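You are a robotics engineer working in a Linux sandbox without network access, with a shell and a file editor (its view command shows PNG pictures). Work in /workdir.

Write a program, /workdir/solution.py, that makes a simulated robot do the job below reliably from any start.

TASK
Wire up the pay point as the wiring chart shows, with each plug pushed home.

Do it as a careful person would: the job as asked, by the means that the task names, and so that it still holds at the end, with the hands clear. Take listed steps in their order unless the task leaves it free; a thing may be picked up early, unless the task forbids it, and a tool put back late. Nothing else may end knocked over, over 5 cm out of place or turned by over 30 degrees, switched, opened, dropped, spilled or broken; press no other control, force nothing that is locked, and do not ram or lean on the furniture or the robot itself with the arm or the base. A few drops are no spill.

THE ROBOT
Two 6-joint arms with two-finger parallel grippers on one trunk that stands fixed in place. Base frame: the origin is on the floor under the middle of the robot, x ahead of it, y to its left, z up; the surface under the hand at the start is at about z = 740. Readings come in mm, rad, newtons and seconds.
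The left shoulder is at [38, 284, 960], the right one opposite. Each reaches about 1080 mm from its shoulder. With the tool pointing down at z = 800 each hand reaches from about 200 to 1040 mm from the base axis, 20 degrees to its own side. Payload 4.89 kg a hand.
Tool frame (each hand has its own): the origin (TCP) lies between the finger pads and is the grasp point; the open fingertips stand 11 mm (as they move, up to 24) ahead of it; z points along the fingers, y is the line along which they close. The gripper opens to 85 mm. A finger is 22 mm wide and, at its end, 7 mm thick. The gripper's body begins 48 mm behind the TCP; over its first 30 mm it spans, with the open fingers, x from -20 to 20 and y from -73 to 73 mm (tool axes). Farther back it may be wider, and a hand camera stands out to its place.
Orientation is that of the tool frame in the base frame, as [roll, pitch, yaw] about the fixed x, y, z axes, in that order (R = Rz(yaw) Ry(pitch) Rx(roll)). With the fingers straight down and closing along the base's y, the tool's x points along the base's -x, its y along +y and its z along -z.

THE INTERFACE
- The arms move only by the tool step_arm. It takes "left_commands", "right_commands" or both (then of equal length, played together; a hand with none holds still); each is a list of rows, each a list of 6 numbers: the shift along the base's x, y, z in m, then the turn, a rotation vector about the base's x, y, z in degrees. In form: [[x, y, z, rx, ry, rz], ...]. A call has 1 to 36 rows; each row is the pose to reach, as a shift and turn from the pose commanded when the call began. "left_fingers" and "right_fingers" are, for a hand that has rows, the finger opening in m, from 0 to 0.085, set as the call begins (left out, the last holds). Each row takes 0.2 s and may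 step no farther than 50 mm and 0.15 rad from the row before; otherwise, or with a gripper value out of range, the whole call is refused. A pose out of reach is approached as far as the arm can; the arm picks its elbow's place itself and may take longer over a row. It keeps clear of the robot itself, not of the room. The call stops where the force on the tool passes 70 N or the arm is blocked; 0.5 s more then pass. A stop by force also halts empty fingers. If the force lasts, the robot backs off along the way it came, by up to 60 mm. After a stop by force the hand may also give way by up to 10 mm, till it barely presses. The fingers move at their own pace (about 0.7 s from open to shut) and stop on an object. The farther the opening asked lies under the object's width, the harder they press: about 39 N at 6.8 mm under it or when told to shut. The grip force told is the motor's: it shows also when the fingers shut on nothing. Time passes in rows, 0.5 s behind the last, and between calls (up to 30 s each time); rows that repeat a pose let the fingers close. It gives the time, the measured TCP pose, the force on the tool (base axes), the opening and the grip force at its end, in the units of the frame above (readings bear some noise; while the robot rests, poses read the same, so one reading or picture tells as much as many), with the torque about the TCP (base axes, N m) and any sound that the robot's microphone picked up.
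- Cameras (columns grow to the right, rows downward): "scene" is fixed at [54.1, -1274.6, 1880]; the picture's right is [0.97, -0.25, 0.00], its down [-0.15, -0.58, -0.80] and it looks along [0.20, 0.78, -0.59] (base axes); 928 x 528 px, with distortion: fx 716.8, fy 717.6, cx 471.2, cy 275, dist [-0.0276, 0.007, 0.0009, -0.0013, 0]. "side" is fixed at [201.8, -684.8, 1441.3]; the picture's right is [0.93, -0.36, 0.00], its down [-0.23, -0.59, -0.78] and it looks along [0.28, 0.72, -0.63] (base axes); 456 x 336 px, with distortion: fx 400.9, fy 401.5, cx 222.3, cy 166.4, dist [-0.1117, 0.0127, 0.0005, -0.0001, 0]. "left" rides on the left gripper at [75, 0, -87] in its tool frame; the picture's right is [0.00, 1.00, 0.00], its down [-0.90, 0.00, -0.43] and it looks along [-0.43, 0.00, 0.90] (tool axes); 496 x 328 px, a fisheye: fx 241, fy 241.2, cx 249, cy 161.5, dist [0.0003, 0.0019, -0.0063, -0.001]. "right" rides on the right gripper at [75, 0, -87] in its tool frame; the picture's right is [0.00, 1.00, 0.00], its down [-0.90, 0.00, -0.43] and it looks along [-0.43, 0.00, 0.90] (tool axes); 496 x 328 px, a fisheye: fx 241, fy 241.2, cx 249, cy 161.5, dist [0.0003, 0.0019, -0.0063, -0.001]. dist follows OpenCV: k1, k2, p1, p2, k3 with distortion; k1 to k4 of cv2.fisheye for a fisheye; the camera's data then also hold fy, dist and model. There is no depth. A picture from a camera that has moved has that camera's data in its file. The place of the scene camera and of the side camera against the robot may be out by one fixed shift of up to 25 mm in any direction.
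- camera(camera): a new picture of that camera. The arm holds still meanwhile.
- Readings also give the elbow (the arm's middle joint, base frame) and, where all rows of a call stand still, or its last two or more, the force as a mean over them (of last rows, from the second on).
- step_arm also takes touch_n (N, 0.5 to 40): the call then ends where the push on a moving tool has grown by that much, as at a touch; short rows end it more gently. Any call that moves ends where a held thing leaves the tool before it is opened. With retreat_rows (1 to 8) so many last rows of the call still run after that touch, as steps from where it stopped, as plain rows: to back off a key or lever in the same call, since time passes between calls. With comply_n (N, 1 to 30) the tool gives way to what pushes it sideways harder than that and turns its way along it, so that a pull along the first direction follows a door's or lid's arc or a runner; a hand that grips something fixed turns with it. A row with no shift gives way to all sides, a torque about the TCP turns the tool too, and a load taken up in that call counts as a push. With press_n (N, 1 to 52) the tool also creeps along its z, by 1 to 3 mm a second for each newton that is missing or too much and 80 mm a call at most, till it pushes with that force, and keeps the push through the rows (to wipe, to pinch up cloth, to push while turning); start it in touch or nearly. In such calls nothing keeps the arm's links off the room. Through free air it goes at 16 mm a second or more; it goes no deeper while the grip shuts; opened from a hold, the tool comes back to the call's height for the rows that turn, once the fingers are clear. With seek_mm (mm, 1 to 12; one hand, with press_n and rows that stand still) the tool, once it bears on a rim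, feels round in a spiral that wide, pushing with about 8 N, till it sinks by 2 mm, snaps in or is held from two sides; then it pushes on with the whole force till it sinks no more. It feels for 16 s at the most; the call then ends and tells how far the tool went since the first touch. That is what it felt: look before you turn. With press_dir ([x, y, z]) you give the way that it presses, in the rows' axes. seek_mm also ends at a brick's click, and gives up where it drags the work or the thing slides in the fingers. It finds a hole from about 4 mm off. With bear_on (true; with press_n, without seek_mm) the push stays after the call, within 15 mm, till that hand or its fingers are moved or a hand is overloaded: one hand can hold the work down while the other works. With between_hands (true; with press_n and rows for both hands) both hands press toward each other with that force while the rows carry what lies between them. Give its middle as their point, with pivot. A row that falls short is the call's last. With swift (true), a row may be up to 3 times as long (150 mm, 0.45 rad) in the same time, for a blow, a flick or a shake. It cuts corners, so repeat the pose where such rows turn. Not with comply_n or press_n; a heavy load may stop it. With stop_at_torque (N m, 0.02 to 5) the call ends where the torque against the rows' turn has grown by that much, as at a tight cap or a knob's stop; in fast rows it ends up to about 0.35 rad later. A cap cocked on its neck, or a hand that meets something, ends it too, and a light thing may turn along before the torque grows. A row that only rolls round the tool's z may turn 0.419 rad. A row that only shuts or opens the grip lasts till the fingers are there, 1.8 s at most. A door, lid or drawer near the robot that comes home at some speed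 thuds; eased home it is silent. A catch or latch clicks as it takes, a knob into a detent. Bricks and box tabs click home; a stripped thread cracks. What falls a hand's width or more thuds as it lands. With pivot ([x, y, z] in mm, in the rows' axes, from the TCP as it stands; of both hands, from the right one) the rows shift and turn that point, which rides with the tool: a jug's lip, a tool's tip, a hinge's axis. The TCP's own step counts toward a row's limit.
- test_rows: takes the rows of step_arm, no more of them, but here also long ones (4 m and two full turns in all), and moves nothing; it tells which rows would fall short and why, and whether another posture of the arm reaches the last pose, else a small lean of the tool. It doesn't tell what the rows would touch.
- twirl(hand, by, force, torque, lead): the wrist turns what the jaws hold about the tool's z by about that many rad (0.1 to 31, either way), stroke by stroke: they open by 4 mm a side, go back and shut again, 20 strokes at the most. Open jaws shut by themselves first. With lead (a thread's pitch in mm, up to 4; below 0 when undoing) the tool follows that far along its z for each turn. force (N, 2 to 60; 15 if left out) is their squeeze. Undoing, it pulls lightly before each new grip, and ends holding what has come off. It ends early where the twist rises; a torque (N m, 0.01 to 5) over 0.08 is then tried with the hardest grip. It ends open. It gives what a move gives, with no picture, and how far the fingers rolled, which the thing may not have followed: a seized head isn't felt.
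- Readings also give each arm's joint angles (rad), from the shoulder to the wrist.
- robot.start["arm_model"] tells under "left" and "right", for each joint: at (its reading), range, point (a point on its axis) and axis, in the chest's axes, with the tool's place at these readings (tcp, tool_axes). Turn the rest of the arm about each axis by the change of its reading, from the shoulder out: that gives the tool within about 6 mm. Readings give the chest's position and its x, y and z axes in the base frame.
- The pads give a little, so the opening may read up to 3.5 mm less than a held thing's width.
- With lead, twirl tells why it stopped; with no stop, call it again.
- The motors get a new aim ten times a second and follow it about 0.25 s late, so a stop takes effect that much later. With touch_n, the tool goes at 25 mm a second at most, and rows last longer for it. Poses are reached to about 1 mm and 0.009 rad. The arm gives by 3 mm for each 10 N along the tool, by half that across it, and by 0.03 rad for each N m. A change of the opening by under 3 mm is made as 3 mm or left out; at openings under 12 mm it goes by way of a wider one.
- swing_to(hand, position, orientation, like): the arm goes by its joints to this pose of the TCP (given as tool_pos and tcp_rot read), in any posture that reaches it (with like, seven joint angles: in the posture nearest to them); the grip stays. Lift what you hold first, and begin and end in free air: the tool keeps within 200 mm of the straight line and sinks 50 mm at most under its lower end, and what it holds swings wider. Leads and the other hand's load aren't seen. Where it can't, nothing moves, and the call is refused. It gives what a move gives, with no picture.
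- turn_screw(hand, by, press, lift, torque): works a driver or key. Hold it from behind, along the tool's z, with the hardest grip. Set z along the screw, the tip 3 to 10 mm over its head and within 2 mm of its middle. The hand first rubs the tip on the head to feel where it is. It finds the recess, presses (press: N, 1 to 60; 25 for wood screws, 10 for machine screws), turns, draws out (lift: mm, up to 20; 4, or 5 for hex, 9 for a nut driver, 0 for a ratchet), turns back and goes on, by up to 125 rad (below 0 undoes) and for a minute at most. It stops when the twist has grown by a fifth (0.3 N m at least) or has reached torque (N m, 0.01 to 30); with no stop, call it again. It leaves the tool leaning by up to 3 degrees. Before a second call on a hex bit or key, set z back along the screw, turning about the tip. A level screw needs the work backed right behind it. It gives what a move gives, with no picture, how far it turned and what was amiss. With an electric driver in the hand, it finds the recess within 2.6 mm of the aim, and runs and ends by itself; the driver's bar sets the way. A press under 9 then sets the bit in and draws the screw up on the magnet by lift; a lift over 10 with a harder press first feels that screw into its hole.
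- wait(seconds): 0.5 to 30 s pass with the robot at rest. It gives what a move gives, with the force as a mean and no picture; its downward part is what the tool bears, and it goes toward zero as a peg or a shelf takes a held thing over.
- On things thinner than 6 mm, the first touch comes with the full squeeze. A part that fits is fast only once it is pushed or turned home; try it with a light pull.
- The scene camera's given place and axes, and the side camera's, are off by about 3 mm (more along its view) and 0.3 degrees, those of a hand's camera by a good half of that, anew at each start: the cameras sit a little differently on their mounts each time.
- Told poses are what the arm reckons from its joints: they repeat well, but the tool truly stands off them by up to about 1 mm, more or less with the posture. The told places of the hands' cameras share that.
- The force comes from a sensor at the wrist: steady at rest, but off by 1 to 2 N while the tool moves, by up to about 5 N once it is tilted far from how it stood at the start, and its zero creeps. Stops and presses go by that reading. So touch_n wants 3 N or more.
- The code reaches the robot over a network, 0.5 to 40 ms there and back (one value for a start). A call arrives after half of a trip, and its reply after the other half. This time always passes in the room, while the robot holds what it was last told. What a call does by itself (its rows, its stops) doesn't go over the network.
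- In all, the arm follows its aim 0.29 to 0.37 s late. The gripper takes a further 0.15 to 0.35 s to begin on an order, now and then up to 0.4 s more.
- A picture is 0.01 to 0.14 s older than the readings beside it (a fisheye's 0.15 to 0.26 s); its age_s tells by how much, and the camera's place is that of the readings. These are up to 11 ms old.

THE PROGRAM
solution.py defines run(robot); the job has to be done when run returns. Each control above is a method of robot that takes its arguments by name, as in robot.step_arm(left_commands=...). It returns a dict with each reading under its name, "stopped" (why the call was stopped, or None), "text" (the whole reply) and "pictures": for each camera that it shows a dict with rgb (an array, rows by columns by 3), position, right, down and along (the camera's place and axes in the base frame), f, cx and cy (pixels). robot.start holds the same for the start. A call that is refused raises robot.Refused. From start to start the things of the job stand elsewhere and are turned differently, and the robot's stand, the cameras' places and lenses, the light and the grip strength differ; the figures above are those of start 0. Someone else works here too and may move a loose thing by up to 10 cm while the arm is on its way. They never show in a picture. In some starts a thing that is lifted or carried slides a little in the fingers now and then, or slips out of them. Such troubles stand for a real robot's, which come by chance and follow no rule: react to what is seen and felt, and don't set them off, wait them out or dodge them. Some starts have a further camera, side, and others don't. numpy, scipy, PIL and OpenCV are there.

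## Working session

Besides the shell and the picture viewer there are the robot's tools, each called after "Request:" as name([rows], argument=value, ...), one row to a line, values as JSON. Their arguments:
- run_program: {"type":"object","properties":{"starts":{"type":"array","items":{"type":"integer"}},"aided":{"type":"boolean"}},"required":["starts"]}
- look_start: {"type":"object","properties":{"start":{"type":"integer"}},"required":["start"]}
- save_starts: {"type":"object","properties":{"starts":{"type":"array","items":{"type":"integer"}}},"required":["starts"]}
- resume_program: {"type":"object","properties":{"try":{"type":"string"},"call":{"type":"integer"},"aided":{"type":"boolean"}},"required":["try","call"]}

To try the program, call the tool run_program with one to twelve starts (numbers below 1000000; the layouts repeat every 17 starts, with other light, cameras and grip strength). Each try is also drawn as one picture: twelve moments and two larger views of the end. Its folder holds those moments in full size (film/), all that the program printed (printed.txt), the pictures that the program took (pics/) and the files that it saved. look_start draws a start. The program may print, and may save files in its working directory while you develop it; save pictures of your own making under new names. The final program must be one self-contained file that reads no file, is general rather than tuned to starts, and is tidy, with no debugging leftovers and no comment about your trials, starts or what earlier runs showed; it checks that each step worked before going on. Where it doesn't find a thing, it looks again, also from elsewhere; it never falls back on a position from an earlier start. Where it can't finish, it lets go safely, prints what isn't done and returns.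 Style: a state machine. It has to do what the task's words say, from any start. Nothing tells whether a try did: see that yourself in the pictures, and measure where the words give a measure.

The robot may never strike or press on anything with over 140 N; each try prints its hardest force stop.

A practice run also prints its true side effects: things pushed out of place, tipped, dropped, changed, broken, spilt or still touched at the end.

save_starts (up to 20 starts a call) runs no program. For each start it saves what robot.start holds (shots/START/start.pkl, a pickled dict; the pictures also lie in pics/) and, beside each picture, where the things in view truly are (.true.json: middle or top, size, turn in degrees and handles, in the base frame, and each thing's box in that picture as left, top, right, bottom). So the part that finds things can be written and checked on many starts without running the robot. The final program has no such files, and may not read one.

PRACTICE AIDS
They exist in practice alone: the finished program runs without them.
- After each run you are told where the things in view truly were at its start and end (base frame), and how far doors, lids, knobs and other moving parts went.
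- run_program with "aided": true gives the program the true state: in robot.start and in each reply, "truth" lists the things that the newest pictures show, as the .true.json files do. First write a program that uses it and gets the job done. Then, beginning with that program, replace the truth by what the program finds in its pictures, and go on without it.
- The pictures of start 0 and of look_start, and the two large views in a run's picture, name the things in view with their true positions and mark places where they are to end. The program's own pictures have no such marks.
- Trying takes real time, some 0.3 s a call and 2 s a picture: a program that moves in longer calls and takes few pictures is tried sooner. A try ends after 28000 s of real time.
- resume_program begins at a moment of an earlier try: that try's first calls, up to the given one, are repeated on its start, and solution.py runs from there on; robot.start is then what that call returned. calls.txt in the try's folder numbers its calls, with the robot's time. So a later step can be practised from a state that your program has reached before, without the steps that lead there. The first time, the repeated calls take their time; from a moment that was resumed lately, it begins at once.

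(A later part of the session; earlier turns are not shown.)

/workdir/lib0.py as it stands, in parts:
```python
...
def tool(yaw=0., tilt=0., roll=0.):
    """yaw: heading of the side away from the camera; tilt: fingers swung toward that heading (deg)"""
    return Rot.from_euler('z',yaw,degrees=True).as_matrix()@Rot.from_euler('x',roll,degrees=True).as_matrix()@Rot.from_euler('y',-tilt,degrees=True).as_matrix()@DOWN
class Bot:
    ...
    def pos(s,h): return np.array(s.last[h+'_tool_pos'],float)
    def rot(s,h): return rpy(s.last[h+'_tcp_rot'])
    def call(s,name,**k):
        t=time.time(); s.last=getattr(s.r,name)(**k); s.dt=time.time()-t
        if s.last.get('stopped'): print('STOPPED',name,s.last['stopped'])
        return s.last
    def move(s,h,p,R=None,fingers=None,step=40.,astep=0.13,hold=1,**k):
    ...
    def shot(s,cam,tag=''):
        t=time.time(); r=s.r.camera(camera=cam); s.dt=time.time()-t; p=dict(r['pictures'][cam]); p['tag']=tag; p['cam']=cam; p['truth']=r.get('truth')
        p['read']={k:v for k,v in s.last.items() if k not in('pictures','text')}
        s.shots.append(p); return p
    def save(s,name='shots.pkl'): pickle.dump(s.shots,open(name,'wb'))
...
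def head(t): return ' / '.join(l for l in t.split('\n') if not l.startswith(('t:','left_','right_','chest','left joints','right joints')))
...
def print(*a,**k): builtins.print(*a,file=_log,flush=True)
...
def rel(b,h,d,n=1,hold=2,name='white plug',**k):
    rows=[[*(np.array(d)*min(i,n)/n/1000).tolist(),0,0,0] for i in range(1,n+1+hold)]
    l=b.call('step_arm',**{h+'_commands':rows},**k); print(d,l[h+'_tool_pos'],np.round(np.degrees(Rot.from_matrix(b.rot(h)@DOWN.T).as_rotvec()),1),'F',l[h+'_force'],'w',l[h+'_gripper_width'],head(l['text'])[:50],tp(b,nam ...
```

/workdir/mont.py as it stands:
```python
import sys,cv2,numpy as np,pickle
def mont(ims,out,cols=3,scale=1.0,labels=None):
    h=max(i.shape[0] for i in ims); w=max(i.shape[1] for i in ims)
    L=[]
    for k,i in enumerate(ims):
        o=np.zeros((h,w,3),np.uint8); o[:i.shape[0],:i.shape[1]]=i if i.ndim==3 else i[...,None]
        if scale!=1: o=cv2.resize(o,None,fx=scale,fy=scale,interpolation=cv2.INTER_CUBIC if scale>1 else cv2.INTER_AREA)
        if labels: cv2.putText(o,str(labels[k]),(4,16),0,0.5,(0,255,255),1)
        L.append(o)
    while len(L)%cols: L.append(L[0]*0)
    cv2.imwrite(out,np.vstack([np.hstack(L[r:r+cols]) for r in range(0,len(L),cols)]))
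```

```bash
cd /workdir; d=$(ls -d runs/* | tail -1); echo $d; cat $d/log.txt
```

```text
runs/006_start0
[22, 2, -0.7] [467.0, 21.7, 805.0] [ -0.1 -15.    0. ] F [-1.1, 0.1, -0.4] w 17.3  [([473.0, 22.0, 784.0], -90.0, 90)]
[1.5, 0, 0] [468.1, 22.4, 804.9] [ -0.1 -15.    0. ] F [-1.2, 0.1, -0.6] w 17.3  [([474.0, 23.0, 784.0], -90.0, 90)]
[1.5, 0, 0] [470.1, 21.8, 804.7] [ -0.1 -15.    0. ] F [-1.0, 0.6, -0.7] w 17.3  [([476.0, 22.0, 784.0], -90.0, 90)]
[1.5, 0, 0] [470.7, 21.5, 804.9] [ -0.1 -15.    0. ] F [-1.1, 0.4, -0.6] w 17.3  [([477.0, 22.0, 784.0], -90.0, 90)]
[1.5, 0, 0] [471.3, 22.0, 804.1] [ -0.1 -14.6   0. ] F [-6.3, -0.5, -1.8] w 17.3  [([477.0, 22.0, 783.0], -90.0, 88)]
[1.5, 0, 0] [471.8, 22.0, 804.2] [ -0.1 -14.5  -0.1] F [-8.5, -0.6, -2.0] w 17.3  [([477.0, 22.0, 783.0], -90.0, 88)]
[1.5, 0, 0] [472.2, 22.0, 804.2] [ -0.1 -14.4  -0.1] F [-11.5, -0.3, -0.6] w 17.3  [([478.0, 22.0, 783.0], -90.0, 88)]
[1.5, 0, 0] [472.5, 22.0, 804.1] [ -0.  -14.3  -0. ] F [-15.0, 1.0, 1.8] w 17.3  [([478.0, 22.0, 783.0], -90.0, 88)]
[1.5, 0, 0] [473.8, 22.0, 804.3] [ -0.  -14.3  -0. ] F [-15.8, 1.4, 1.6] w 17.3  [([479.0, 22.0, 783.0], -90.0, 88)]
[1.5, 0, 0] [474.0, 22.0, 804.5] [ -0.  -14.   -0.1] F [-22.1, 0.9, 3.0] w 16.7  [([479.0, 22.0, 783.0], -90.0, 87)]
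[1.5, 0, 0] [477.2, 21.9, 804.2] [ -0.  -14.2  -0.1] F [-14.6, 1.1, 1.2] w 16.7 heard: snap [([483.0, 22.0, 783.0], -90.0, 88)]
[1.5, 0, 0] [477.7, 21.8, 804.2] [ -0.1 -14.1   0.1] F [-18.9, -0.2, 0.2] w 16.7  [([483.0, 22.0, 783.0], -90.0, 88)]
[1.5, 0, 0] [477.3, 21.6, 804.1] [ -0.  -14.    0.1] F [-21.8, 0.7, 0.5] w 16.7  [([483.0, 22.0, 783.0], -90.0, 87)]
[1.5, 0, 0] [477.3, 21.6, 804.1] [ -0.1 -13.9   0.1] F [-28.5, 0.4, 3.7] w 16.7  [([483.0, 22.0, 783.0], -90.0, 87)]
[-1.5, 0, 0] [477.3, 21.6, 804.0] [  0. -14.  -0.] F [-22.4, 1.2, 2.8] w 16.7  [([483.0, 22.0, 783.0], -90.0, 87)]
[-1.5, 0, 0] [477.3, 21.6, 804.0] [ -0.1 -14.1  -0. ] F [-19.2, 0.1, 0.0] w 16.7  [([483.0, 22.0, 783.0], -90.0, 88)]
[-1.5, 0, 0] [477.2, 21.6, 803.9] [  0.  -14.3   0. ] F [-12.9, 0.8, -1.1] w 16.7  [([483.0, 22.0, 783.0], -90.0, 88)]
[-1.5, 0, 0] [477.2, 21.6, 803.9] [ -0.1 -14.4   0. ] F [-10.0, 0.0, -1.6] w 16.7  [([483.0, 22.0, 783.0], -90.0, 88)]
[-1.5, 0, 0] [477.1, 21.7, 803.8] [ -0.2 -14.6  -0.1] F [-7.4, -0.9, -2.3] w 16.7  [([483.0, 22.0, 783.0], -90.0, 88)]
[-1.5, 0, 0] [477.0, 21.6, 803.7] [ -0.1 -14.9   0. ] F [-1.6, 0.0, -4.2] w 16.7  [([483.0, 22.0, 783.0], -90.0, 88)]
[-1.5, 0, 0] [476.9, 21.7, 803.6] [ -0.2 -15.   -0. ] F [1.4, -0.8, -4.2] w 16.7  [([483.0, 22.0, 783.0], -90.0, 88)]
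[-1.5, 0, 0] [477.3, 22.0, 803.7] [ -0.3 -15.3  -0.1] F [7.7, -2.7, -5.6] w 16.7  [([483.0, 22.0, 782.0], -90.0, 89)]
[-1.5, 0, 0] [477.2, 21.9, 803.7] [ -0.2 -15.5   0.1] F [11.3, -1.0, -5.8] w 16.7  [([483.0, 22.0, 782.0], -90.0, 89)]
[-1.5, 0, 0] [477.2, 21.9, 803.6] [ -0.3 -15.6   0. ] F [13.9, -1.6, -6.4] w 16.7  [([483.0, 22.0, 782.0], -90.0, 89)]
[-1.5, 0, 0] [473.1, 21.7, 803.8] [ -0.2 -15.4   0.1] F [7.8, -1.0, -5.1] w 16.7  [([479.0, 22.0, 783.0], -90.0, 89)]
[-1.5, 0, 0] [468.4, 22.0, 804.5] [ -0.1 -15.   -0. ] F [-0.8, 0.1, -1.2] w 16.7 heard: pop [([474.0, 22.0, 783.0], -90.0, 88)]
[-1.5, 0, 0] [467.6, 22.2, 804.6] [ -0.1 -15.   -0. ] F [-0.9, 0.6, -1.3] w 16.7  [([473.0, 22.0, 783.0], -90.0, 88)]
[-1.5, 0, 0] [465.4, 21.7, 804.6] [ -0.1 -15.   -0. ] F [-0.6, 0.1, -1.2] w 16.7  [([471.0, 22.0, 783.0], -90.0, 88)]
```

```bash
cd /workdir; cat > e3.py <<'EOF'
def run(robot):
    b=Bot(robot); h='left'; b.dt=0
    R=tool(0,15)
    for off,kw in [((0.8,0),None),((0,1.0),None),((0,-1.0),None),((1.3,0),None),((2.5,1.5),dict(press_n=9)),((-2,-2),dict(press_n=9,pivot=[29,0,-21])),((-1.5,2),dict(press_n=5))]:
        print('== off',off,kw)
        b.move(h,[465,22+off[0],804.3+off[1]],R,step=8,hold=3)
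        rel(b,h,[12,0,0],4,0,touch_n=4)
        if kw:
            rel(b,h,[0,0,0],1,4,press_dir=[1,0,0],seek_mm=4,**kw); print(head(b.last['text']),b.last['t'])
        rel(b,h,[16,0,0],8,0,touch_n=30)
        rel(b,h,[0,0,0],1,2)
        rel(b,h,[-25,0,0],8,1)
EOF
cat lib0.py e3.py > solution.py
```

```text
(no output)
```

Request:
resume_program(try="004_start0", call=28, aided=true)

```text
start 0: the program ran to its end; ended at 156 s after 38 calls; force stops 0; side effects: pay white lead a is still touched; picture: runs/007_start0/film.png
truly, at the start (base frame, mm): blue lead middle [446.0, -218.0, 742.0]; blue plug middle [408.0, -76.0, 746.0], turned 26.0 degrees; blue plug middle [451.0, -55.0, 746.0], turned 26.0 degrees; white lead middle [428.0, 249.0, 743.0]; white plug middle [419.0, 99.0, 746.0], turned 172.0 degrees; white plug middle [466.0, 92.0, 746.0], turned 172.0 degrees; red lead middle [289.0, -166.0, 742.0]; red plug middle [241.0, -13.0, 747.0], turned 9.0 degrees; red plug middle [289.0, -5.0, 747.0], turned 9.0 degrees; yellow lead middle [353.0, 307.0, 742.0]; yellow plug middle [253.0, 182.0, 747.0], turned 150.0 degrees; yellow plug middle [294.0, 158.0, 747.0], turned 150.0 degrees; wiring chart middle [775.0, -30.0, 873.0], turned -82.0 degrees
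truly, at the end (base frame, mm): blue lead middle [446.0, -218.0, 742.0]; blue plug middle [408.0, -76.0, 746.0], turned 26.0 degrees; blue plug middle [451.0, -55.0, 746.0], turned 26.0 degrees; white lead middle [355.0, 135.0, 749.0]; white plug middle [455.0, 22.0, 782.0], turned -89.0 degrees; white plug middle [468.0, 91.0, 746.0], turned 172.0 degrees; red lead middle [289.0, -166.0, 742.0]; red plug middle [241.0, -13.0, 747.0], turned 9.0 degrees; red plug middle [289.0, -5.0, 747.0], turned 9.0 degrees; yellow lead middle [352.0, 307.0, 742.0]; yellow plug middle [249.0, 184.0, 747.0], turned 149.0 degrees; yellow plug middle [293.0, 158.0, 747.0], turned 150.0 degrees; wiring chart middle [775.0, -30.0, 873.0], turned -82.0 degrees
```

```bash
cd /workdir; d=$(ls -d runs/* | tail -1); echo $d; grep -v STOPPED $d/log.txt
```

```text
runs/007_start0
== off (0.8, 0) None
[12, 0, 0] [471.0, 23.2, 803.7] [ -0.1 -14.9   0. ] F [-0.5, -0.7, -3.1] w 17.3 stopped in row 4 (left hand): the force on the too [([477.0, 23.0, 782.0], -90.0, 89)]
[16, 0, 0] [477.5, 21.9, 803.9] [  0.1 -14.4  -0.3] F [-2.5, 0.2, -0.5] w 17.3 heard: snap / stopped in row 8 (left hand): the fo [([483.0, 23.0, 783.0], -90.0, 89)]
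[0, 0, 0] [477.4, 22.1, 803.8] [ -0.1 -14.7  -0.4] F [-1.7, -2.8, -3.4] w 16.7  [([483.0, 23.0, 782.0], -91.0, 89)]
[-25, 0, 0] [453.0, 22.9, 804.6] [ -0.1 -15.2  -0.2] F [-0.5, 0.1, -1.0] w 16.7 heard: pop [([459.0, 23.0, 783.0], -90.0, 89)]
== off (0, 1.0) None
[12, 0, 0] [471.2, 22.2, 803.7] [ -0.  -15.1   0.3] F [-0.4, 0.1, -3.1] w 16.7 stopped in row 4 (left hand): the force on the too [([477.0, 23.0, 783.0], -90.0, 89)]
[16, 0, 0] [477.8, 21.7, 804.2] [  0.4 -13.9   0. ] F [-26.7, 1.0, 0.0] w 16.7 heard: snap [([483.0, 22.0, 783.0], -90.0, 88)]
[0, 0, 0] [477.8, 21.7, 804.1] [  0.4 -13.9   0. ] F [-26.6, 1.0, 0.0] w 16.7  [([483.0, 22.0, 783.0], -90.0, 88)]
[-25, 0, 0] [461.8, 21.7, 805.7] [  0.3 -15.2   0.1] F [-0.4, 0.5, -0.9] w 16.7 heard: pop [([468.0, 22.0, 784.0], -90.0, 89)]
== off (0, -1.0) None
[12, 0, 0] [470.2, 22.3, 803.6] [ -0.2 -15.2   0.2] F [-0.9, 0.2, 1.5] w 16.7 stopped in row 4 (left hand): the force on the too [([476.0, 23.0, 782.0], -90.0, 89)]
[16, 0, 0] [477.6, 22.0, 803.9] [ -0.1 -14.1   0.1] F [-25.2, 1.6, 6.1] w 16.7 heard: snap [([483.0, 22.0, 783.0], -90.0, 88)]
[0, 0, 0] [477.6, 22.0, 803.8] [ -0.1 -14.2   0.1] F [-25.1, 1.5, 6.1] w 16.7  [([483.0, 22.0, 783.0], -90.0, 88)]
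[-25, 0, 0] [461.0, 22.3, 803.4] [ -0.1 -14.9   0.1] F [-0.3, 0.1, -0.5] w 16.7 heard: pop [([467.0, 22.0, 782.0], -90.0, 89)]
== off (1.3, 0) None
[12, 0, 0] [471.2, 23.3, 803.7] [ -0.2 -14.9   0.1] F [0.3, -0.7, -1.2] w 16.7 stopped in row 4 (left hand): the force on the too [([477.0, 24.0, 782.0], -90.0, 89)]
[16, 0, 0] [477.7, 22.1, 804.1] [ -0.1 -13.8  -0.4] F [-25.9, -1.2, 3.4] w 16.7 heard: snap [([483.0, 23.0, 783.0], -90.0, 88)]
[0, 0, 0] [477.7, 22.0, 804.1] [ -0.  -13.8  -0.3] F [-25.7, -1.7, 2.9] w 16.7  [([483.0, 22.0, 783.0], -90.0, 88)]
[-25, 0, 0] [461.9, 23.0, 804.5] [  0.1 -15.   -0.2] F [-0.9, -0.1, -0.3] w 16.7 heard: pop [([467.0, 23.0, 783.0], -90.0, 89)]
== off (2.5, 1.5) {'press_n': 9}
[12, 0, 0] [471.2, 25.1, 805.3] [  0.1 -14.6  -0.2] F [-1.1, 0.0, -0.4] w 16.7 stopped in row 4 (left hand): the force on the too [([477.0, 26.0, 784.0], -90.0, 89)]
[0, 0, 0] [473.1, 22.6, 805.0] [  0.5 -13.5  -1.2] F [-2.1, -0.6, -0.7] w 16.7 the left tool went since the first touch: [2.0, -2 [([478.0, 23.0, 784.0], -91.0, 86)]
the left tool went since the first touch: [2.0, -2.2, -0.1] / stopped in row 5 (left hand): it sank and bears again, or is held from two sides; the commanded pose is now the measured one 97.7
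[16, 0, 0] [477.9, 22.2, 805.0] [  0.3 -12.8  -1.2] F [-0.5, 0.2, -2.0] w 16.7 heard: snap / stopped in row 8 (left hand): the fo [([483.0, 23.0, 784.0], -91.0, 85)]
[0, 0, 0] [477.7, 22.4, 804.8] [  0.  -13.2  -1.4] F [-1.8, -2.3, -1.8] w 16.7  [([483.0, 23.0, 783.0], -91.0, 86)]
[-25, 0, 0] [453.3, 23.3, 804.9] [  0.2 -13.3  -1.2] F [-0.9, 0.1, -1.3] w 16.7 heard: pop [([458.0, 24.0, 783.0], -91.0, 86)]
== off (-2, -2) {'press_n': 9, 'pivot': [29, 0, -21]}
[12, 0, 0] [471.2, 19.8, 801.5] [ -0.1 -15.2  -0. ] F [-1.5, 0.1, -0.9] w 16.7 stopped in row 4 (left hand): the force on the too [([477.0, 20.0, 780.0], -90.0, 88)]
[0, 0, 0] [473.1, 22.5, 803.5] [ -1. -15.  -0.] F [-10.7, -5.6, 3.1] w 16.7 the left tool went since the first touch: [1.9, 2. [([479.0, 22.0, 782.0], -90.0, 89)]
the left tool went since the first touch: [1.9, 2.5, 1.3] 123.9
[16, 0, 0] [478.1, 22.3, 803.6] [ -0.8 -14.1  -0. ] F [-6.2, -0.6, 1.7] w 16.7 heard: snap / stopped in row 8 (left hand): the fo [([483.0, 22.0, 782.0], -90.0, 89)]
[0, 0, 0] [477.8, 22.2, 803.1] [ -0.8 -15.3   0.2] F [-4.2, -5.5, 1.8] w 16.7  [([483.0, 22.0, 782.0], -90.0, 90)]
[-25, 0, 0] [453.9, 24.2, 801.6] [ -0.5 -15.2   0.4] F [-0.3, -0.4, -1.0] w 16.7 heard: pop [([459.0, 24.0, 780.0], -90.0, 90)]
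== off (-1.5, 2) {'press_n': 5}
[12, 0, 0] [471.4, 21.0, 805.9] [  0.  -14.9  -0.2] F [-1.8, -0.3, -1.2] w 16.7 stopped in row 4 (left hand): the force on the too [([477.0, 21.0, 785.0], -90.0, 90)]
[0, 0, 0] [471.5, 21.2, 802.7] [  3.7 -15.3   0.5] F [-8.5, -0.4, 9.5] w 16.7 the left tool went since the first touch: [0.3, 0. [([477.0, 23.0, 782.0], -89.0, 90)]
the left tool went since the first touch: [0.3, 0.5, -3.2] 150.3
[16, 0, 0] [474.7, 20.3, 803.0] [  3.6 -13.7   0.3] F [-3.7, 0.6, -1.8] w 16.7 stopped in row 8 (left hand): the force on the too [([479.0, 22.0, 782.0], -89.0, 90)]
[0, 0, 0] [474.7, 20.3, 803.0] [  3.5 -13.8   0.2] F [-2.2, 0.3, -1.5] w 16.7  [([479.0, 22.0, 782.0], -89.0, 90)]
[-25, 0, 0] [450.4, 20.5, 803.0] [  3.5 -13.9   0.2] F [-0.2, -0.5, -1.4] w 16.7  [([455.0, 22.0, 782.0], -89.0, 90)]
```

```bash
cd /workdir; cat >> lib0.py <<'EOF'
def both(b,tg,step=45.,astep=0.14,hold=2):
    D={};n=1
    for h,(p,R) in tg.items():
        d=np.array(p,float)-b.pos(h); rv=Rot.from_matrix(R@b.rot(h).T).as_rotvec(); D[h]=(d,rv)
        n=int(max(n,np.ceil(np.linalg.norm(d)/step),np.ceil(np.linalg.norm(rv)/astep)))
    a={h+'_commands':[[float(x) for x in [*(d*min(i,n)/n/1000),*np.degrees(rv*min(i,n)/n)]] for i in range(1,n+1+hold)] for h,(d,rv) in D.items()}
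    l=b.call('step_arm',**a); print(l['left_tool_pos'],l['right_tool_pos'],l['left_joint angles'],l['right_joint angles'],head(l['text']))
EOF
cat > e4.py <<'EOF'
def run(robot):
    b=Bot(robot)
    def look(L,R,tag,cams=('left','right')):
        both(b,{'left':L,'right':R})
        for c in cams: b.shot(c,tag)
    look(([345,170,1040],tool(0,0)),([345,-170,1040],tool(0,0)),'top')
    look(([450,130,1010],tool(0,58)),([450,-130,1010],tool(0,58)),'chart')
    look(([410,240,885],tool(0,33)),([410,-240,885],tool(0,33)),'front')
    look(([410,40,885],tool(0,33)),([410,-330,885],tool(0,33)),'front2')
    look(([410,330,885],tool(0,33)),([410,-40,885],tool(0,33)),'front3')
    look(([345,170,1040],tool(0,0)),([345,-170,1040],tool(0,0)),'top',())
    b.save()
EOF
cat lib0.py e4.py > solution.py
```

```text
(no output)
```

Request:
run_program(starts=[0,1,2], aided=true)

```text
start 0: the program ran to its end; ended at 14 s after 16 calls; force stops 0; side effects: none; picture: runs/008_start0/film.png
truly, at the start (base frame, mm): blue lead middle [446.0, -218.0, 742.0]; blue plug middle [408.0, -76.0, 746.0], turned 26.0 degrees; blue plug middle [451.0, -55.0, 746.0], turned 26.0 degrees; white lead middle [428.0, 249.0, 743.0]; white plug middle [419.0, 99.0, 746.0], turned 172.0 degrees; white plug middle [466.0, 92.0, 746.0], turned 172.0 degrees; red lead middle [289.0, -166.0, 742.0]; red plug middle [241.0, -13.0, 747.0], turned 9.0 degrees; red plug middle [289.0, -5.0, 747.0], turned 9.0 degrees; yellow lead middle [353.0, 307.0, 742.0]; yellow plug middle [253.0, 182.0, 747.0], turned 150.0 degrees; yellow plug middle [294.0, 158.0, 747.0], turned 150.0 degrees; wiring chart middle [775.0, -30.0, 873.0], turned -82.0 degrees
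truly, at the end (base frame, mm): blue lead middle [446.0, -218.0, 742.0]; blue plug middle [408.0, -76.0, 746.0], turned 26.0 degrees; blue plug middle [451.0, -55.0, 746.0], turned 26.0 degrees; white lead middle [428.0, 249.0, 743.0]; white plug middle [419.0, 99.0, 746.0], turned 172.0 degrees; white plug middle [466.0, 92.0, 746.0], turned 172.0 degrees; red lead middle [289.0, -166.0, 742.0]; red plug middle [241.0, -13.0, 747.0], turned 9.0 degrees; red plug middle [289.0, -5.0, 747.0], turned 9.0 degrees; yellow lead middle [353.0, 307.0, 742.0]; yellow plug middle [253.0, 182.0, 747.0], turned 150.0 degrees; yellow plug middle [294.0, 158.0, 747.0], turned 150.0 degrees

start 1: the program ran to its end; ended at 13 s after 16 calls; force stops 0; side effects: none; picture: runs/008_start1/film.png
truly, at the start (base frame, mm): blue lead middle [382.0, -176.0, 746.0]; blue plug middle [434.0, -29.0, 746.0], turned -28.0 degrees; blue plug middle [477.0, -52.0, 746.0], turned -28.0 degrees; white lead middle [502.0, 381.0, 746.0]; white plug middle [446.0, 239.0, 746.0], turned 158.0 degrees; white plug middle [491.0, 221.0, 746.0], turned 158.0 degrees; red lead middle [415.0, -277.0, 742.0]; red plug middle [324.0, -146.0, 747.0], turned 26.0 degrees; red plug middle [367.0, -124.0, 747.0], turned 26.0 degrees; yellow lead middle [443.0, 239.0, 742.0]; yellow plug middle [374.0, 95.0, 747.0], turned 163.0 degrees; yellow plug middle [419.0, 81.0, 747.0], turned 163.0 degrees; wiring chart middle [803.0, 93.0, 873.0], turned -96.0 degrees
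truly, at the end (base frame, mm): blue lead middle [382.0, -176.0, 746.0]; blue plug middle [434.0, -29.0, 746.0], turned -28.0 degrees; blue plug middle [477.0, -52.0, 746.0], turned -28.0 degrees; white lead middle [502.0, 381.0, 746.0]; white plug middle [446.0, 239.0, 746.0], turned 158.0 degrees; white plug middle [491.0, 221.0, 746.0], turned 158.0 degrees; red lead middle [415.0, -277.0, 742.0]; red plug middle [324.0, -146.0, 747.0], turned 26.0 degrees; red plug middle [367.0, -124.0, 747.0], turned 26.0 degrees; yellow lead middle [443.0, 239.0, 742.0]; yellow plug middle [374.0, 95.0, 747.0], turned 163.0 degrees; yellow plug middle [419.0, 81.0, 747.0], turned 163.0 degrees

start 2: the program ran to its end; ended at 12 s after 16 calls; force stops 0; side effects: none; picture: runs/008_start2/film.png
truly, at the start (base frame, mm): blue lead middle [374.0, -139.0, 742.0]; blue plug middle [345.0, 19.0, 746.0], turned -8.0 degrees; blue plug middle [392.0, 13.0, 746.0], turned -8.0 degrees; white lead middle [395.0, 273.0, 742.0]; white plug middle [349.0, 121.0, 746.0], turned 172.0 degrees; white plug middle [396.0, 114.0, 746.0], turned 172.0 degrees; red lead middle [315.0, -299.0, 742.0]; red plug middle [268.0, -146.0, 747.0], turned 9.0 degrees; red plug middle [315.0, -139.0, 747.0], turned 9.0 degrees; yellow lead middle [260.0, 211.0, 742.0]; yellow plug middle [242.0, 52.0, 747.0], turned -178.0 degrees; yellow plug middle [290.0, 54.0, 747.0], turned -178.0 degrees; wiring chart middle [769.0, 6.0, 873.0], turned -95.0 degrees
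truly, at the end (base frame, mm): blue lead middle [374.0, -139.0, 742.0]; blue plug middle [345.0, 19.0, 746.0], turned -8.0 degrees; blue plug middle [392.0, 13.0, 746.0], turned -8.0 degrees; white lead middle [395.0, 273.0, 742.0]; white plug middle [349.0, 121.0, 746.0], turned 172.0 degrees; white plug middle [396.0, 114.0, 746.0], turned 172.0 degrees; red lead middle [315.0, -299.0, 742.0]; red plug middle [268.0, -146.0, 747.0], turned 9.0 degrees; red plug middle [315.0, -139.0, 747.0], turned 9.0 degrees; yellow lead middle [260.0, 211.0, 742.0]; yellow plug middle [242.0, 52.0, 747.0], turned -178.0 degrees; yellow plug middle [290.0, 54.0, 747.0], turned -178.0 degrees
```

```bash
cd /workdir; d=$(ls -d runs/* | tail -1); echo $d; cat $d/log.txt; python3 -c "
from mont import *
S=pickle.load(open('$d/shots.pkl','rb'))[:8]
mont([s['rgb'][::-1,::-1,::-1].copy() for s in S],'v/a.png',4,1,[s['tag'] for s in S])"
```

```text
runs/008_start2
[344.8, 169.7, 1040.0] [344.6, -169.9, 1039.4] [0.36, -0.307, 0.0, 2.091, 1.784, 1.573, 0.361] [0.36, -0.307, 0.0, 2.093, 1.785, 1.571, 0.36] 
[449.9, 130.3, 1010.1] [450.3, -130.3, 1010.7] [0.602, 0.082, 0.0, 2.461, 3.459, 2.072, 0.351] [0.6, 0.084, 0.0, 2.461, 3.466, 2.07, 0.351] 
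[410.2, 239.2, 885.0] [409.3, -239.8, 885.1] [0.194, -0.023, 0.0, 2.705, 3.252, 1.67, 0.162] [0.202, -0.019, 0.0, 2.705, 3.259, 1.686, 0.171] 
[410.2, 120.2, 884.6] [409.6, -289.6, 884.7] [0.574, 0.152, 0.0, 2.473, 3.126, 1.873, 0.496] [-0.016, -0.108, 0.0, 2.779, 3.245, 1.562, -0.01] right hand out of reach, approached as far as the arm can: row 3 (row 3: the arm would meet the robot's body; short by 5.0 mm and 0.0 rad)
[409.6, 289.3, 885.2] [409.7, -81.7, 884.6] [-0.019, -0.112, 0.0, 2.78, 3.246, 1.557, -0.016] [0.658, 0.202, 0.0, 2.389, 3.068, 1.908, 0.571] left hand out of reach, approached as far as the arm can: row 5 (row 5: the arm would meet the robot's body; short by 6.0 mm and 0.0 rad)
[345.1, 170.1, 1040.3] [345.3, -170.4, 1040.8] [0.363, -0.304, 0.0, 2.089, 1.782, 1.578, 0.361] [0.356, -0.307, 0.0, 2.089, 1.782, 1.567, 0.354] 
```

View /workdir/v/a.png

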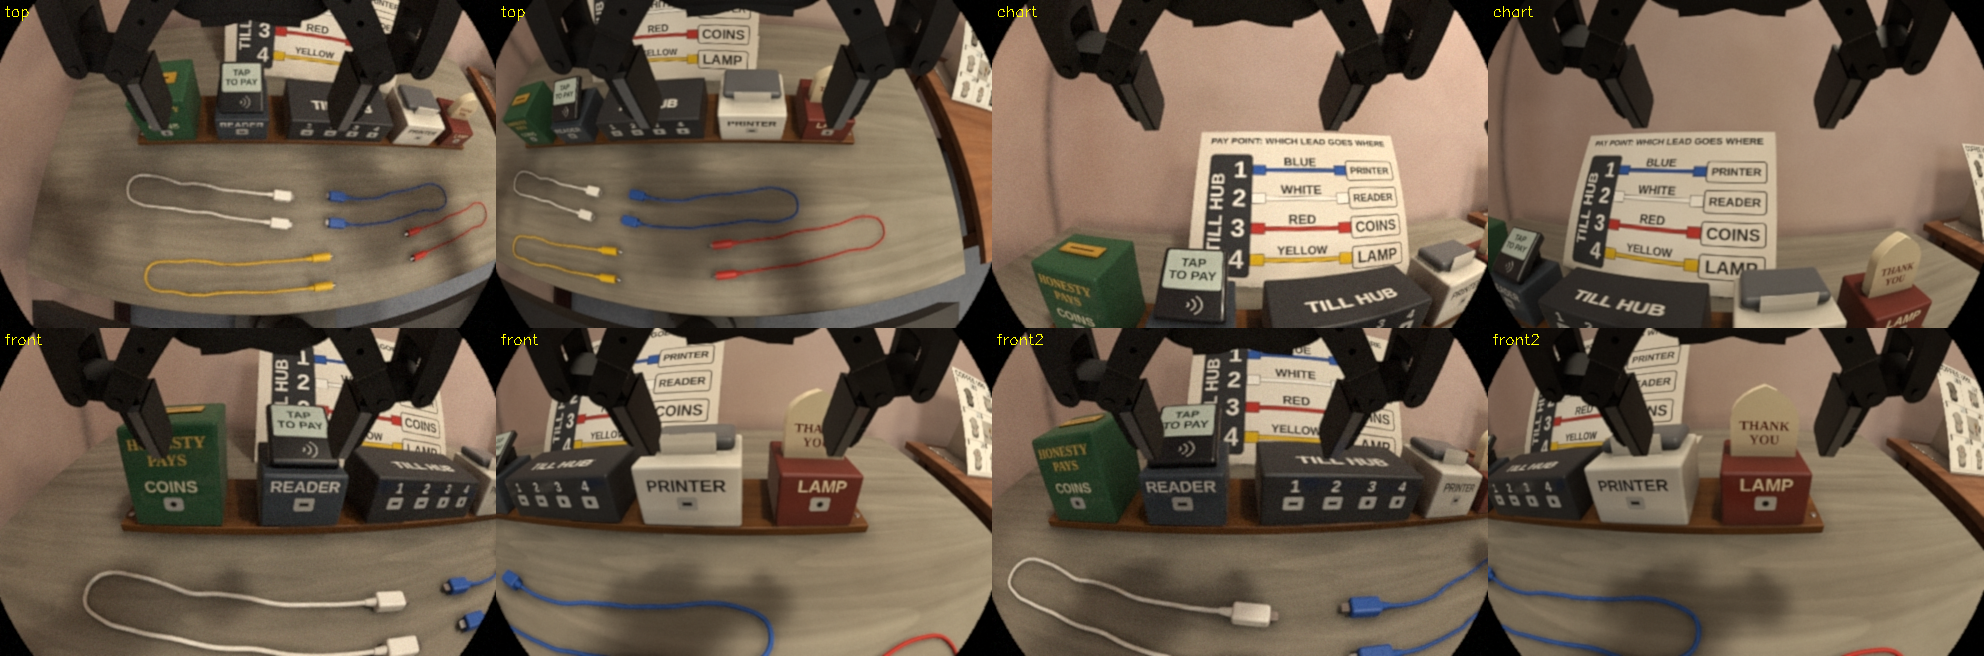

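```bash
cd /workdir; sed -i 's/\[410,-330,885\]/[410,-275,885]/; s/\[410,330,885\]/[410,275,885]/; s/\[410,40,885\]/[410,60,885]/;s/\[410,-40,885\]/[410,-60,885]/' e4.py; cat lib0.py e4.py > solution.py
```

```text
(no output)
```

Request:
run_program(starts=[3,4,5,6,7,8,9,10,11,12,13,14], aided=true)

```text
start 3: the program ran to its end; ended at 14 s after 16 calls; force stops 0; side effects: none; picture: runs/009_start3/film.png
truly, at the start (base frame, mm): blue lead middle [383.0, -91.0, 743.0]; blue plug middle [415.0, 63.0, 746.0], turned -13.0 degrees; blue plug middle [460.0, 48.0, 746.0], turned -21.0 degrees; white lead middle [434.0, 392.0, 742.0]; white plug middle [405.0, 236.0, 746.0], turned 178.0 degrees; white plug middle [453.0, 234.0, 746.0], turned 178.0 degrees; red lead middle [330.0, -120.0, 743.0]; red plug middle [278.0, 31.0, 747.0], turned 12.0 degrees; red plug middle [324.0, 39.0, 747.0], turned 7.0 degrees; yellow lead middle [286.0, 271.0, 742.0]; yellow plug middle [318.0, 114.0, 747.0], turned -160.0 degrees; yellow plug middle [363.0, 131.0, 747.0], turned -160.0 degrees; wiring chart middle [752.0, -5.0, 873.0], turned -87.0 degrees
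truly, at the end (base frame, mm): blue lead middle [383.0, -91.0, 743.0]; blue plug middle [415.0, 63.0, 746.0], turned -13.0 degrees; blue plug middle [460.0, 48.0, 746.0], turned -21.0 degrees; white lead middle [434.0, 392.0, 742.0]; white plug middle [405.0, 236.0, 746.0], turned 178.0 degrees; white plug middle [453.0, 234.0, 746.0], turned 178.0 degrees; red lead middle [330.0, -120.0, 743.0]; red plug middle [278.0, 31.0, 747.0], turned 12.0 degrees; red plug middle [324.0, 39.0, 747.0], turned 7.0 degrees; yellow lead middle [286.0, 271.0, 742.0]; yellow plug middle [318.0, 114.0, 747.0], turned -160.0 degrees; yellow plug middle [363.0, 131.0, 747.0], turned -160.0 degrees

start 4: the program ran to its end; ended at 13 s after 16 calls; force stops 0; side effects: none; picture: runs/009_start4/film.png
truly, at the start (base frame, mm): blue lead middle [475.0, -178.0, 742.0]; blue plug middle [441.0, -33.0, 746.0], turned 21.0 degrees; blue plug middle [486.0, -16.0, 746.0], turned 21.0 degrees; white lead middle [484.0, 297.0, 742.0]; white plug middle [425.0, 150.0, 746.0], turned 167.0 degrees; white plug middle [471.0, 139.0, 746.0], turned 167.0 degrees; red lead middle [377.0, -366.0, 742.0]; red plug middle [327.0, -214.0, 747.0], turned 10.0 degrees; red plug middle [374.0, -205.0, 747.0], turned 10.0 degrees; yellow lead middle [291.0, 153.0, 742.0]; yellow plug middle [344.0, 2.0, 747.0], turned -152.0 degrees; yellow plug middle [386.0, 25.0, 747.0], turned -152.0 degrees; wiring chart middle [790.0, -93.0, 873.0], turned -89.0 degrees
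truly, at the end (base frame, mm): blue lead middle [475.0, -178.0, 742.0]; blue plug middle [441.0, -33.0, 746.0], turned 21.0 degrees; blue plug middle [486.0, -16.0, 746.0], turned 21.0 degrees; white lead middle [484.0, 297.0, 742.0]; white plug middle [425.0, 150.0, 746.0], turned 167.0 degrees; white plug middle [471.0, 139.0, 746.0], turned 167.0 degrees; red lead middle [377.0, -366.0, 742.0]; red plug middle [327.0, -214.0, 747.0], turned 10.0 degrees; red plug middle [374.0, -205.0, 747.0], turned 10.0 degrees; yellow lead middle [291.0, 153.0, 742.0]; yellow plug middle [344.0, 2.0, 747.0], turned -152.0 degrees; yellow plug middle [386.0, 25.0, 747.0], turned -152.0 degrees

start 5: the program ran to its end; ended at 14 s after 16 calls; force stops 0; side effects: none; picture: runs/009_start5/film.png
truly, at the start (base frame, mm): blue lead middle [343.0, -107.0, 742.0]; blue plug middle [363.0, 55.0, 746.0], turned -14.0 degrees; blue plug middle [406.0, 32.0, 746.0], turned -11.0 degrees; white lead middle [343.0, 348.0, 742.0]; white plug middle [402.0, 200.0, 746.0], turned -150.0 degrees; white plug middle [443.0, 225.0, 746.0], turned -150.0 degrees; red lead middle [376.0, -281.0, 743.0]; red plug middle [334.0, -123.0, 747.0], turned 8.0 degrees; red plug middle [387.0, -125.0, 747.0], turned 4.0 degrees; yellow lead middle [240.0, 242.0, 742.0]; yellow plug middle [253.0, 83.0, 747.0], turned -167.0 degrees; yellow plug middle [299.0, 93.0, 747.0], turned -167.0 degrees; wiring chart middle [768.0, 6.0, 873.0], turned -89.0 degrees
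truly, at the end (base frame, mm): blue lead middle [343.0, -107.0, 742.0]; blue plug middle [363.0, 55.0, 746.0], turned -14.0 degrees; blue plug middle [406.0, 32.0, 746.0], turned -11.0 degrees; white lead middle [343.0, 348.0, 742.0]; white plug middle [402.0, 200.0, 746.0], turned -150.0 degrees; white plug middle [443.0, 225.0, 746.0], turned -150.0 degrees; red lead middle [376.0, -281.0, 743.0]; red plug middle [334.0, -123.0, 747.0], turned 8.0 degrees; red plug middle [387.0, -125.0, 747.0], turned 4.0 degrees; yellow lead middle [240.0, 242.0, 742.0]; yellow plug middle [253.0, 83.0, 747.0], turned -167.0 degrees; yellow plug middle [299.0, 93.0, 747.0], turned -167.0 degrees

start 6: the program ran to its end; ended at 13 s after 16 calls; force stops 0; side effects: none; picture: runs/009_start6/film.png
truly, at the start (base frame, mm): blue lead middle [417.0, -157.0, 742.0]; blue plug middle [417.0, 1.0, 746.0], turned -9.0 degrees; blue plug middle [464.0, -6.0, 746.0], turned -9.0 degrees; white lead middle [367.0, 153.0, 742.0]; white plug middle [319.0, 2.0, 746.0], turned 171.0 degrees; white plug middle [367.0, -5.0, 746.0], turned 171.0 degrees; red lead middle [252.0, -240.0, 742.0]; red plug middle [243.0, -80.0, 747.0], turned -6.0 degrees; red plug middle [291.0, -85.0, 747.0], turned -6.0 degrees; yellow lead middle [305.0, 357.0, 742.0]; yellow plug middle [280.0, 199.0, 747.0], turned 179.0 degrees; yellow plug middle [328.0, 198.0, 747.0], turned 179.0 degrees; wiring chart middle [768.0, -133.0, 873.0], turned -85.0 degrees
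truly, at the end (base frame, mm): blue lead middle [417.0, -157.0, 742.0]; blue plug middle [417.0, 1.0, 746.0], turned -9.0 degrees; blue plug middle [464.0, -6.0, 746.0], turned -9.0 degrees; white lead middle [367.0, 153.0, 742.0]; white plug middle [319.0, 2.0, 746.0], turned 171.0 degrees; white plug middle [367.0, -5.0, 746.0], turned 171.0 degrees; red lead middle [252.0, -240.0, 742.0]; red plug middle [243.0, -80.0, 747.0], turned -6.0 degrees; red plug middle [291.0, -85.0, 747.0], turned -6.0 degrees; yellow lead middle [305.0, 357.0, 742.0]; yellow plug middle [280.0, 199.0, 747.0], turned 179.0 degrees; yellow plug middle [328.0, 198.0, 747.0], turned 179.0 degrees

start 7: the program ran to its end; ended at 14 s after 16 calls; force stops 0; side effects: none; picture: runs/009_start7/film.png
truly, at the start (base frame, mm): blue lead middle [338.0, -324.0, 742.0]; blue plug middle [381.0, -171.0, 746.0], turned -24.0 degrees; blue plug middle [424.0, -191.0, 746.0], turned -24.0 degrees; white lead middle [461.0, 141.0, 742.0]; white plug middle [403.0, 8.0, 746.0], turned 144.0 degrees; white plug middle [441.0, -20.0, 746.0], turned 144.0 degrees; red lead middle [416.0, -224.0, 744.0]; red plug middle [335.0, -89.0, 747.0], turned 22.0 degrees; red plug middle [380.0, -71.0, 747.0], turned 22.0 degrees; yellow lead middle [230.0, 267.0, 742.0]; yellow plug middle [253.0, 109.0, 747.0], turned -163.0 degrees; yellow plug middle [299.0, 123.0, 747.0], turned -163.0 degrees; wiring chart middle [790.0, -31.0, 873.0], turned -91.0 degrees
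truly, at the end (base frame, mm): blue lead middle [338.0, -324.0, 742.0]; blue plug middle [381.0, -171.0, 746.0], turned -24.0 degrees; blue plug middle [424.0, -191.0, 746.0], turned -24.0 degrees; white lead middle [461.0, 141.0, 742.0]; white plug middle [403.0, 8.0, 746.0], turned 144.0 degrees; white plug middle [441.0, -20.0, 746.0], turned 144.0 degrees; red lead middle [416.0, -224.0, 744.0]; red plug middle [335.0, -89.0, 747.0], turned 22.0 degrees; red plug middle [380.0, -71.0, 747.0], turned 22.0 degrees; yellow lead middle [230.0, 267.0, 742.0]; yellow plug middle [253.0, 109.0, 747.0], turned -163.0 degrees; yellow plug middle [299.0, 123.0, 747.0], turned -163.0 degrees

start 8: the program ran to its end; ended at 14 s after 16 calls; force stops 0; side effects: none; picture: runs/009_start8/film.png
truly, at the start (base frame, mm): blue lead middle [388.0, -193.0, 742.0]; blue plug middle [406.0, -36.0, 746.0], turned -15.0 degrees; blue plug middle [452.0, -48.0, 746.0], turned -15.0 degrees; white lead middle [425.0, 333.0, 742.0]; white plug middle [362.0, 199.0, 746.0], turned 146.0 degrees; white plug middle [402.0, 172.0, 746.0], turned 146.0 degrees; red lead middle [361.0, -82.0, 742.0]; red plug middle [363.0, 56.0, 747.0], turned 21.0 degrees; red plug middle [408.0, 74.0, 747.0], turned 21.0 degrees; yellow lead middle [273.0, 246.0, 742.0]; yellow plug middle [271.0, 86.0, 747.0], turned -172.0 degrees; yellow plug middle [318.0, 92.0, 747.0], turned -172.0 degrees; wiring chart middle [771.0, 57.0, 873.0], turned -84.0 degrees
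truly, at the end (base frame, mm): blue lead middle [388.0, -193.0, 742.0]; blue plug middle [406.0, -36.0, 746.0], turned -15.0 degrees; blue plug middle [452.0, -48.0, 746.0], turned -15.0 degrees; white lead middle [425.0, 333.0, 742.0]; white plug middle [362.0, 199.0, 746.0], turned 146.0 degrees; white plug middle [402.0, 172.0, 746.0], turned 146.0 degrees; red lead middle [361.0, -82.0, 742.0]; red plug middle [363.0, 56.0, 747.0], turned 21.0 degrees; red plug middle [408.0, 74.0, 747.0], turned 21.0 degrees; yellow lead middle [273.0, 246.0, 742.0]; yellow plug middle [271.0, 86.0, 747.0], turned -172.0 degrees; yellow plug middle [318.0, 92.0, 747.0], turned -172.0 degrees

start 9: the program ran to its end; ended at 13 s after 16 calls; force stops 0; side effects: none; picture: runs/009_start9/film.png
truly, at the start (base frame, mm): blue lead middle [541.0, -290.0, 773.0]; blue plug middle [458.0, -175.0, 746.0], turned 39.0 degrees; blue plug middle [495.0, -145.0, 746.0], turned 39.0 degrees; white lead middle [453.0, 301.0, 742.0]; white plug middle [400.0, 162.0, 746.0], turned 152.0 degrees; white plug middle [442.0, 139.0, 746.0], turned 152.0 degrees; red lead middle [390.0, -281.0, 742.0]; red plug middle [336.0, -131.0, 747.0], turned 11.0 degrees; red plug middle [383.0, -121.0, 747.0], turned 11.0 degrees; yellow lead middle [359.0, 154.0, 742.0]; yellow plug middle [336.0, -5.0, 747.0], turned 180.0 degrees; yellow plug middle [384.0, -5.0, 747.0], turned 180.0 degrees; wiring chart middle [798.0, 31.0, 873.0], turned -87.0 degrees
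truly, at the end (base frame, mm): blue lead middle [541.0, -290.0, 773.0]; blue plug middle [458.0, -175.0, 746.0], turned 39.0 degrees; blue plug middle [495.0, -145.0, 746.0], turned 39.0 degrees; white lead middle [453.0, 301.0, 742.0]; white plug middle [400.0, 162.0, 746.0], turned 152.0 degrees; white plug middle [442.0, 139.0, 746.0], turned 152.0 degrees; red lead middle [390.0, -281.0, 742.0]; red plug middle [336.0, -131.0, 747.0], turned 11.0 degrees; red plug middle [383.0, -121.0, 747.0], turned 11.0 degrees; yellow lead middle [359.0, 154.0, 742.0]; yellow plug middle [336.0, -5.0, 747.0], turned 180.0 degrees; yellow plug middle [384.0, -5.0, 747.0], turned 180.0 degrees

start 10: the program ran to its end; ended at 13 s after 16 calls; force stops 0; side effects: none; picture: runs/009_start10/film.png
truly, at the start (base frame, mm): blue lead middle [429.0, -353.0, 742.0]; blue plug middle [432.0, -194.0, 746.0], turned -10.0 degrees; blue plug middle [479.0, -202.0, 746.0], turned -10.0 degrees; white lead middle [479.0, 44.0, 742.0]; white plug middle [416.0, -101.0, 746.0], turned 165.0 degrees; white plug middle [462.0, -113.0, 746.0], turned 165.0 degrees; red lead middle [315.0, -297.0, 742.0]; red plug middle [320.0, -137.0, 747.0], turned -10.0 degrees; red plug middle [367.0, -145.0, 747.0], turned -10.0 degrees; yellow lead middle [318.0, 111.0, 742.0]; yellow plug middle [282.0, -45.0, 747.0], turned 175.0 degrees; yellow plug middle [330.0, -49.0, 747.0], turned 175.0 degrees; wiring chart middle [847.0, -179.0, 873.0], turned -88.0 degrees
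truly, at the end (base frame, mm): blue lead middle [429.0, -353.0, 742.0]; blue plug middle [432.0, -194.0, 746.0], turned -10.0 degrees; blue plug middle [479.0, -202.0, 746.0], turned -10.0 degrees; white lead middle [479.0, 44.0, 742.0]; white plug middle [416.0, -101.0, 746.0], turned 165.0 degrees; white plug middle [462.0, -113.0, 746.0], turned 165.0 degrees; red lead middle [315.0, -297.0, 742.0]; red plug middle [320.0, -137.0, 747.0], turned -10.0 degrees; red plug middle [367.0, -145.0, 747.0], turned -10.0 degrees; yellow lead middle [318.0, 111.0, 742.0]; yellow plug middle [282.0, -45.0, 747.0], turned 175.0 degrees; yellow plug middle [330.0, -49.0, 747.0], turned 175.0 degrees

start 11: the program ran to its end; ended at 13 s after 16 calls; force stops 0; side effects: none; picture: runs/009_start11/film.png
truly, at the start (base frame, mm): blue lead middle [381.0, -219.0, 742.0]; blue plug middle [415.0, -64.0, 746.0], turned -21.0 degrees; blue plug middle [460.0, -81.0, 746.0], turned -21.0 degrees; white lead middle [479.0, 182.0, 742.0]; white plug middle [438.0, 39.0, 746.0], turned 156.0 degrees; white plug middle [482.0, 19.0, 746.0], turned 156.0 degrees; red lead middle [254.0, -247.0, 729.0]; red plug middle [275.0, -89.0, 747.0], turned -22.0 degrees; red plug middle [323.0, -107.0, 747.0], turned -22.0 degrees; yellow lead middle [378.0, 277.0, 742.0]; yellow plug middle [317.0, 129.0, 747.0], turned 166.0 degrees; yellow plug middle [364.0, 118.0, 747.0], turned 166.0 degrees; wiring chart middle [784.0, -65.0, 873.0], turned -89.0 degrees
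truly, at the end (base frame, mm): blue lead middle [381.0, -219.0, 742.0]; blue plug middle [415.0, -64.0, 746.0], turned -21.0 degrees; blue plug middle [460.0, -81.0, 746.0], turned -21.0 degrees; white lead middle [479.0, 182.0, 742.0]; white plug middle [438.0, 39.0, 746.0], turned 156.0 degrees; white plug middle [482.0, 19.0, 746.0], turned 156.0 degrees; red lead middle [254.0, -247.0, 729.0]; red plug middle [275.0, -89.0, 747.0], turned -22.0 degrees; red plug middle [323.0, -107.0, 747.0], turned -22.0 degrees; yellow lead middle [378.0, 277.0, 742.0]; yellow plug middle [317.0, 129.0, 747.0], turned 166.0 degrees; yellow plug middle [364.0, 118.0, 747.0], turned 166.0 degrees

start 12: the program ran to its end; ended at 13 s after 16 calls; force stops 0; side effects: none; picture: runs/009_start12/film.png
truly, at the start (base frame, mm): blue lead middle [406.0, -228.0, 742.0]; blue plug middle [357.0, -87.0, 746.0], turned 26.0 degrees; blue plug middle [400.0, -66.0, 746.0], turned 26.0 degrees; white lead middle [342.0, 229.0, 742.0]; white plug middle [316.0, 74.0, 746.0], turned 175.0 degrees; white plug middle [360.0, 70.0, 746.0], turned 178.0 degrees; red lead middle [241.0, -198.0, 742.0]; red plug middle [253.0, -38.0, 747.0], turned -13.0 degrees; red plug middle [300.0, -49.0, 747.0], turned -13.0 degrees; yellow lead middle [317.0, 297.0, 744.0]; yellow plug middle [246.0, 152.0, 747.0], turned 161.0 degrees; yellow plug middle [264.0, 151.0, 747.0], turned 157.0 degrees; wiring chart middle [750.0, 73.0, 873.0], turned -87.0 degrees
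truly, at the end (base frame, mm): blue lead middle [406.0, -228.0, 742.0]; blue plug middle [357.0, -87.0, 746.0], turned 26.0 degrees; blue plug middle [400.0, -66.0, 746.0], turned 26.0 degrees; white lead middle [342.0, 229.0, 742.0]; white plug middle [316.0, 74.0, 746.0], turned 175.0 degrees; white plug middle [360.0, 70.0, 746.0], turned 178.0 degrees; red lead middle [241.0, -198.0, 742.0]; red plug middle [253.0, -38.0, 747.0], turned -13.0 degrees; red plug middle [300.0, -49.0, 747.0], turned -13.0 degrees; yellow lead middle [317.0, 297.0, 744.0]; yellow plug middle [246.0, 152.0, 747.0], turned 161.0 degrees; yellow plug middle [264.0, 151.0, 747.0], turned 157.0 degrees

start 13: the program ran to its end; ended at 14 s after 16 calls; force stops 0; side effects: none; picture: runs/009_start13/film.png
truly, at the start (base frame, mm): blue lead middle [299.0, -279.0, 742.0]; blue plug middle [355.0, -128.0, 746.0], turned -27.0 degrees; blue plug middle [394.0, -156.0, 746.0], turned -29.0 degrees; white lead middle [411.0, 111.0, 743.0]; white plug middle [384.0, -23.0, 746.0], turned 148.0 degrees; white plug middle [425.0, -48.0, 746.0], turned 148.0 degrees; red lead middle [242.0, -255.0, 744.0]; red plug middle [231.0, -96.0, 747.0], turned -6.0 degrees; red plug middle [279.0, -99.0, 747.0], turned -5.0 degrees; yellow lead middle [370.0, 212.0, 742.0]; yellow plug middle [380.0, 52.0, 747.0], turned -168.0 degrees; yellow plug middle [427.0, 62.0, 747.0], turned -168.0 degrees; wiring chart middle [766.0, 105.0, 873.0], turned -89.0 degrees
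truly, at the end (base frame, mm): blue lead middle [299.0, -279.0, 742.0]; blue plug middle [355.0, -128.0, 746.0], turned -27.0 degrees; blue plug middle [394.0, -156.0, 746.0], turned -29.0 degrees; white lead middle [411.0, 111.0, 743.0]; white plug middle [384.0, -23.0, 746.0], turned 148.0 degrees; white plug middle [425.0, -48.0, 746.0], turned 148.0 degrees; red lead middle [242.0, -255.0, 744.0]; red plug middle [231.0, -96.0, 747.0], turned -6.0 degrees; red plug middle [279.0, -99.0, 747.0], turned -5.0 degrees; yellow lead middle [370.0, 212.0, 742.0]; yellow plug middle [380.0, 52.0, 747.0], turned -168.0 degrees; yellow plug middle [427.0, 62.0, 747.0], turned -168.0 degrees

start 14: the program ran to its end; ended at 13 s after 16 calls; force stops 0; side effects: none; picture: runs/009_start14/film.png
truly, at the start (base frame, mm): blue lead middle [300.0, -176.0, 743.0]; blue plug middle [374.0, -35.0, 746.0], turned -37.0 degrees; blue plug middle [412.0, -65.0, 746.0], turned -36.0 degrees; white lead middle [362.0, 256.0, 742.0]; white plug middle [384.0, 99.0, 746.0], turned -163.0 degrees; white plug middle [430.0, 112.0, 746.0], turned -163.0 degrees; red lead middle [284.0, -293.0, 743.0]; red plug middle [282.0, -133.0, 747.0], turned -12.0 degrees; red plug middle [328.0, -140.0, 747.0], turned -2.0 degrees; yellow lead middle [312.0, 148.0, 742.0]; yellow plug middle [273.0, 6.0, 747.0], turned 153.0 degrees; yellow plug middle [316.0, -16.0, 747.0], turned 153.0 degrees; wiring chart middle [763.0, 10.0, 873.0], turned -88.0 degrees
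truly, at the end (base frame, mm): blue lead middle [300.0, -176.0, 743.0]; blue plug middle [374.0, -35.0, 746.0], turned -37.0 degrees; blue plug middle [412.0, -65.0, 746.0], turned -36.0 degrees; white lead middle [362.0, 256.0, 742.0]; white plug middle [384.0, 99.0, 746.0], turned -163.0 degrees; white plug middle [430.0, 112.0, 746.0], turned -163.0 degrees; red lead middle [284.0, -293.0, 743.0]; red plug middle [282.0, -133.0, 747.0], turned -12.0 degrees; red plug middle [328.0, -140.0, 747.0], turned -2.0 degrees; yellow lead middle [312.0, 148.0, 742.0]; yellow plug middle [273.0, 6.0, 747.0], turned 153.0 degrees; yellow plug middle [316.0, -16.0, 747.0], turned 153.0 degrees
```

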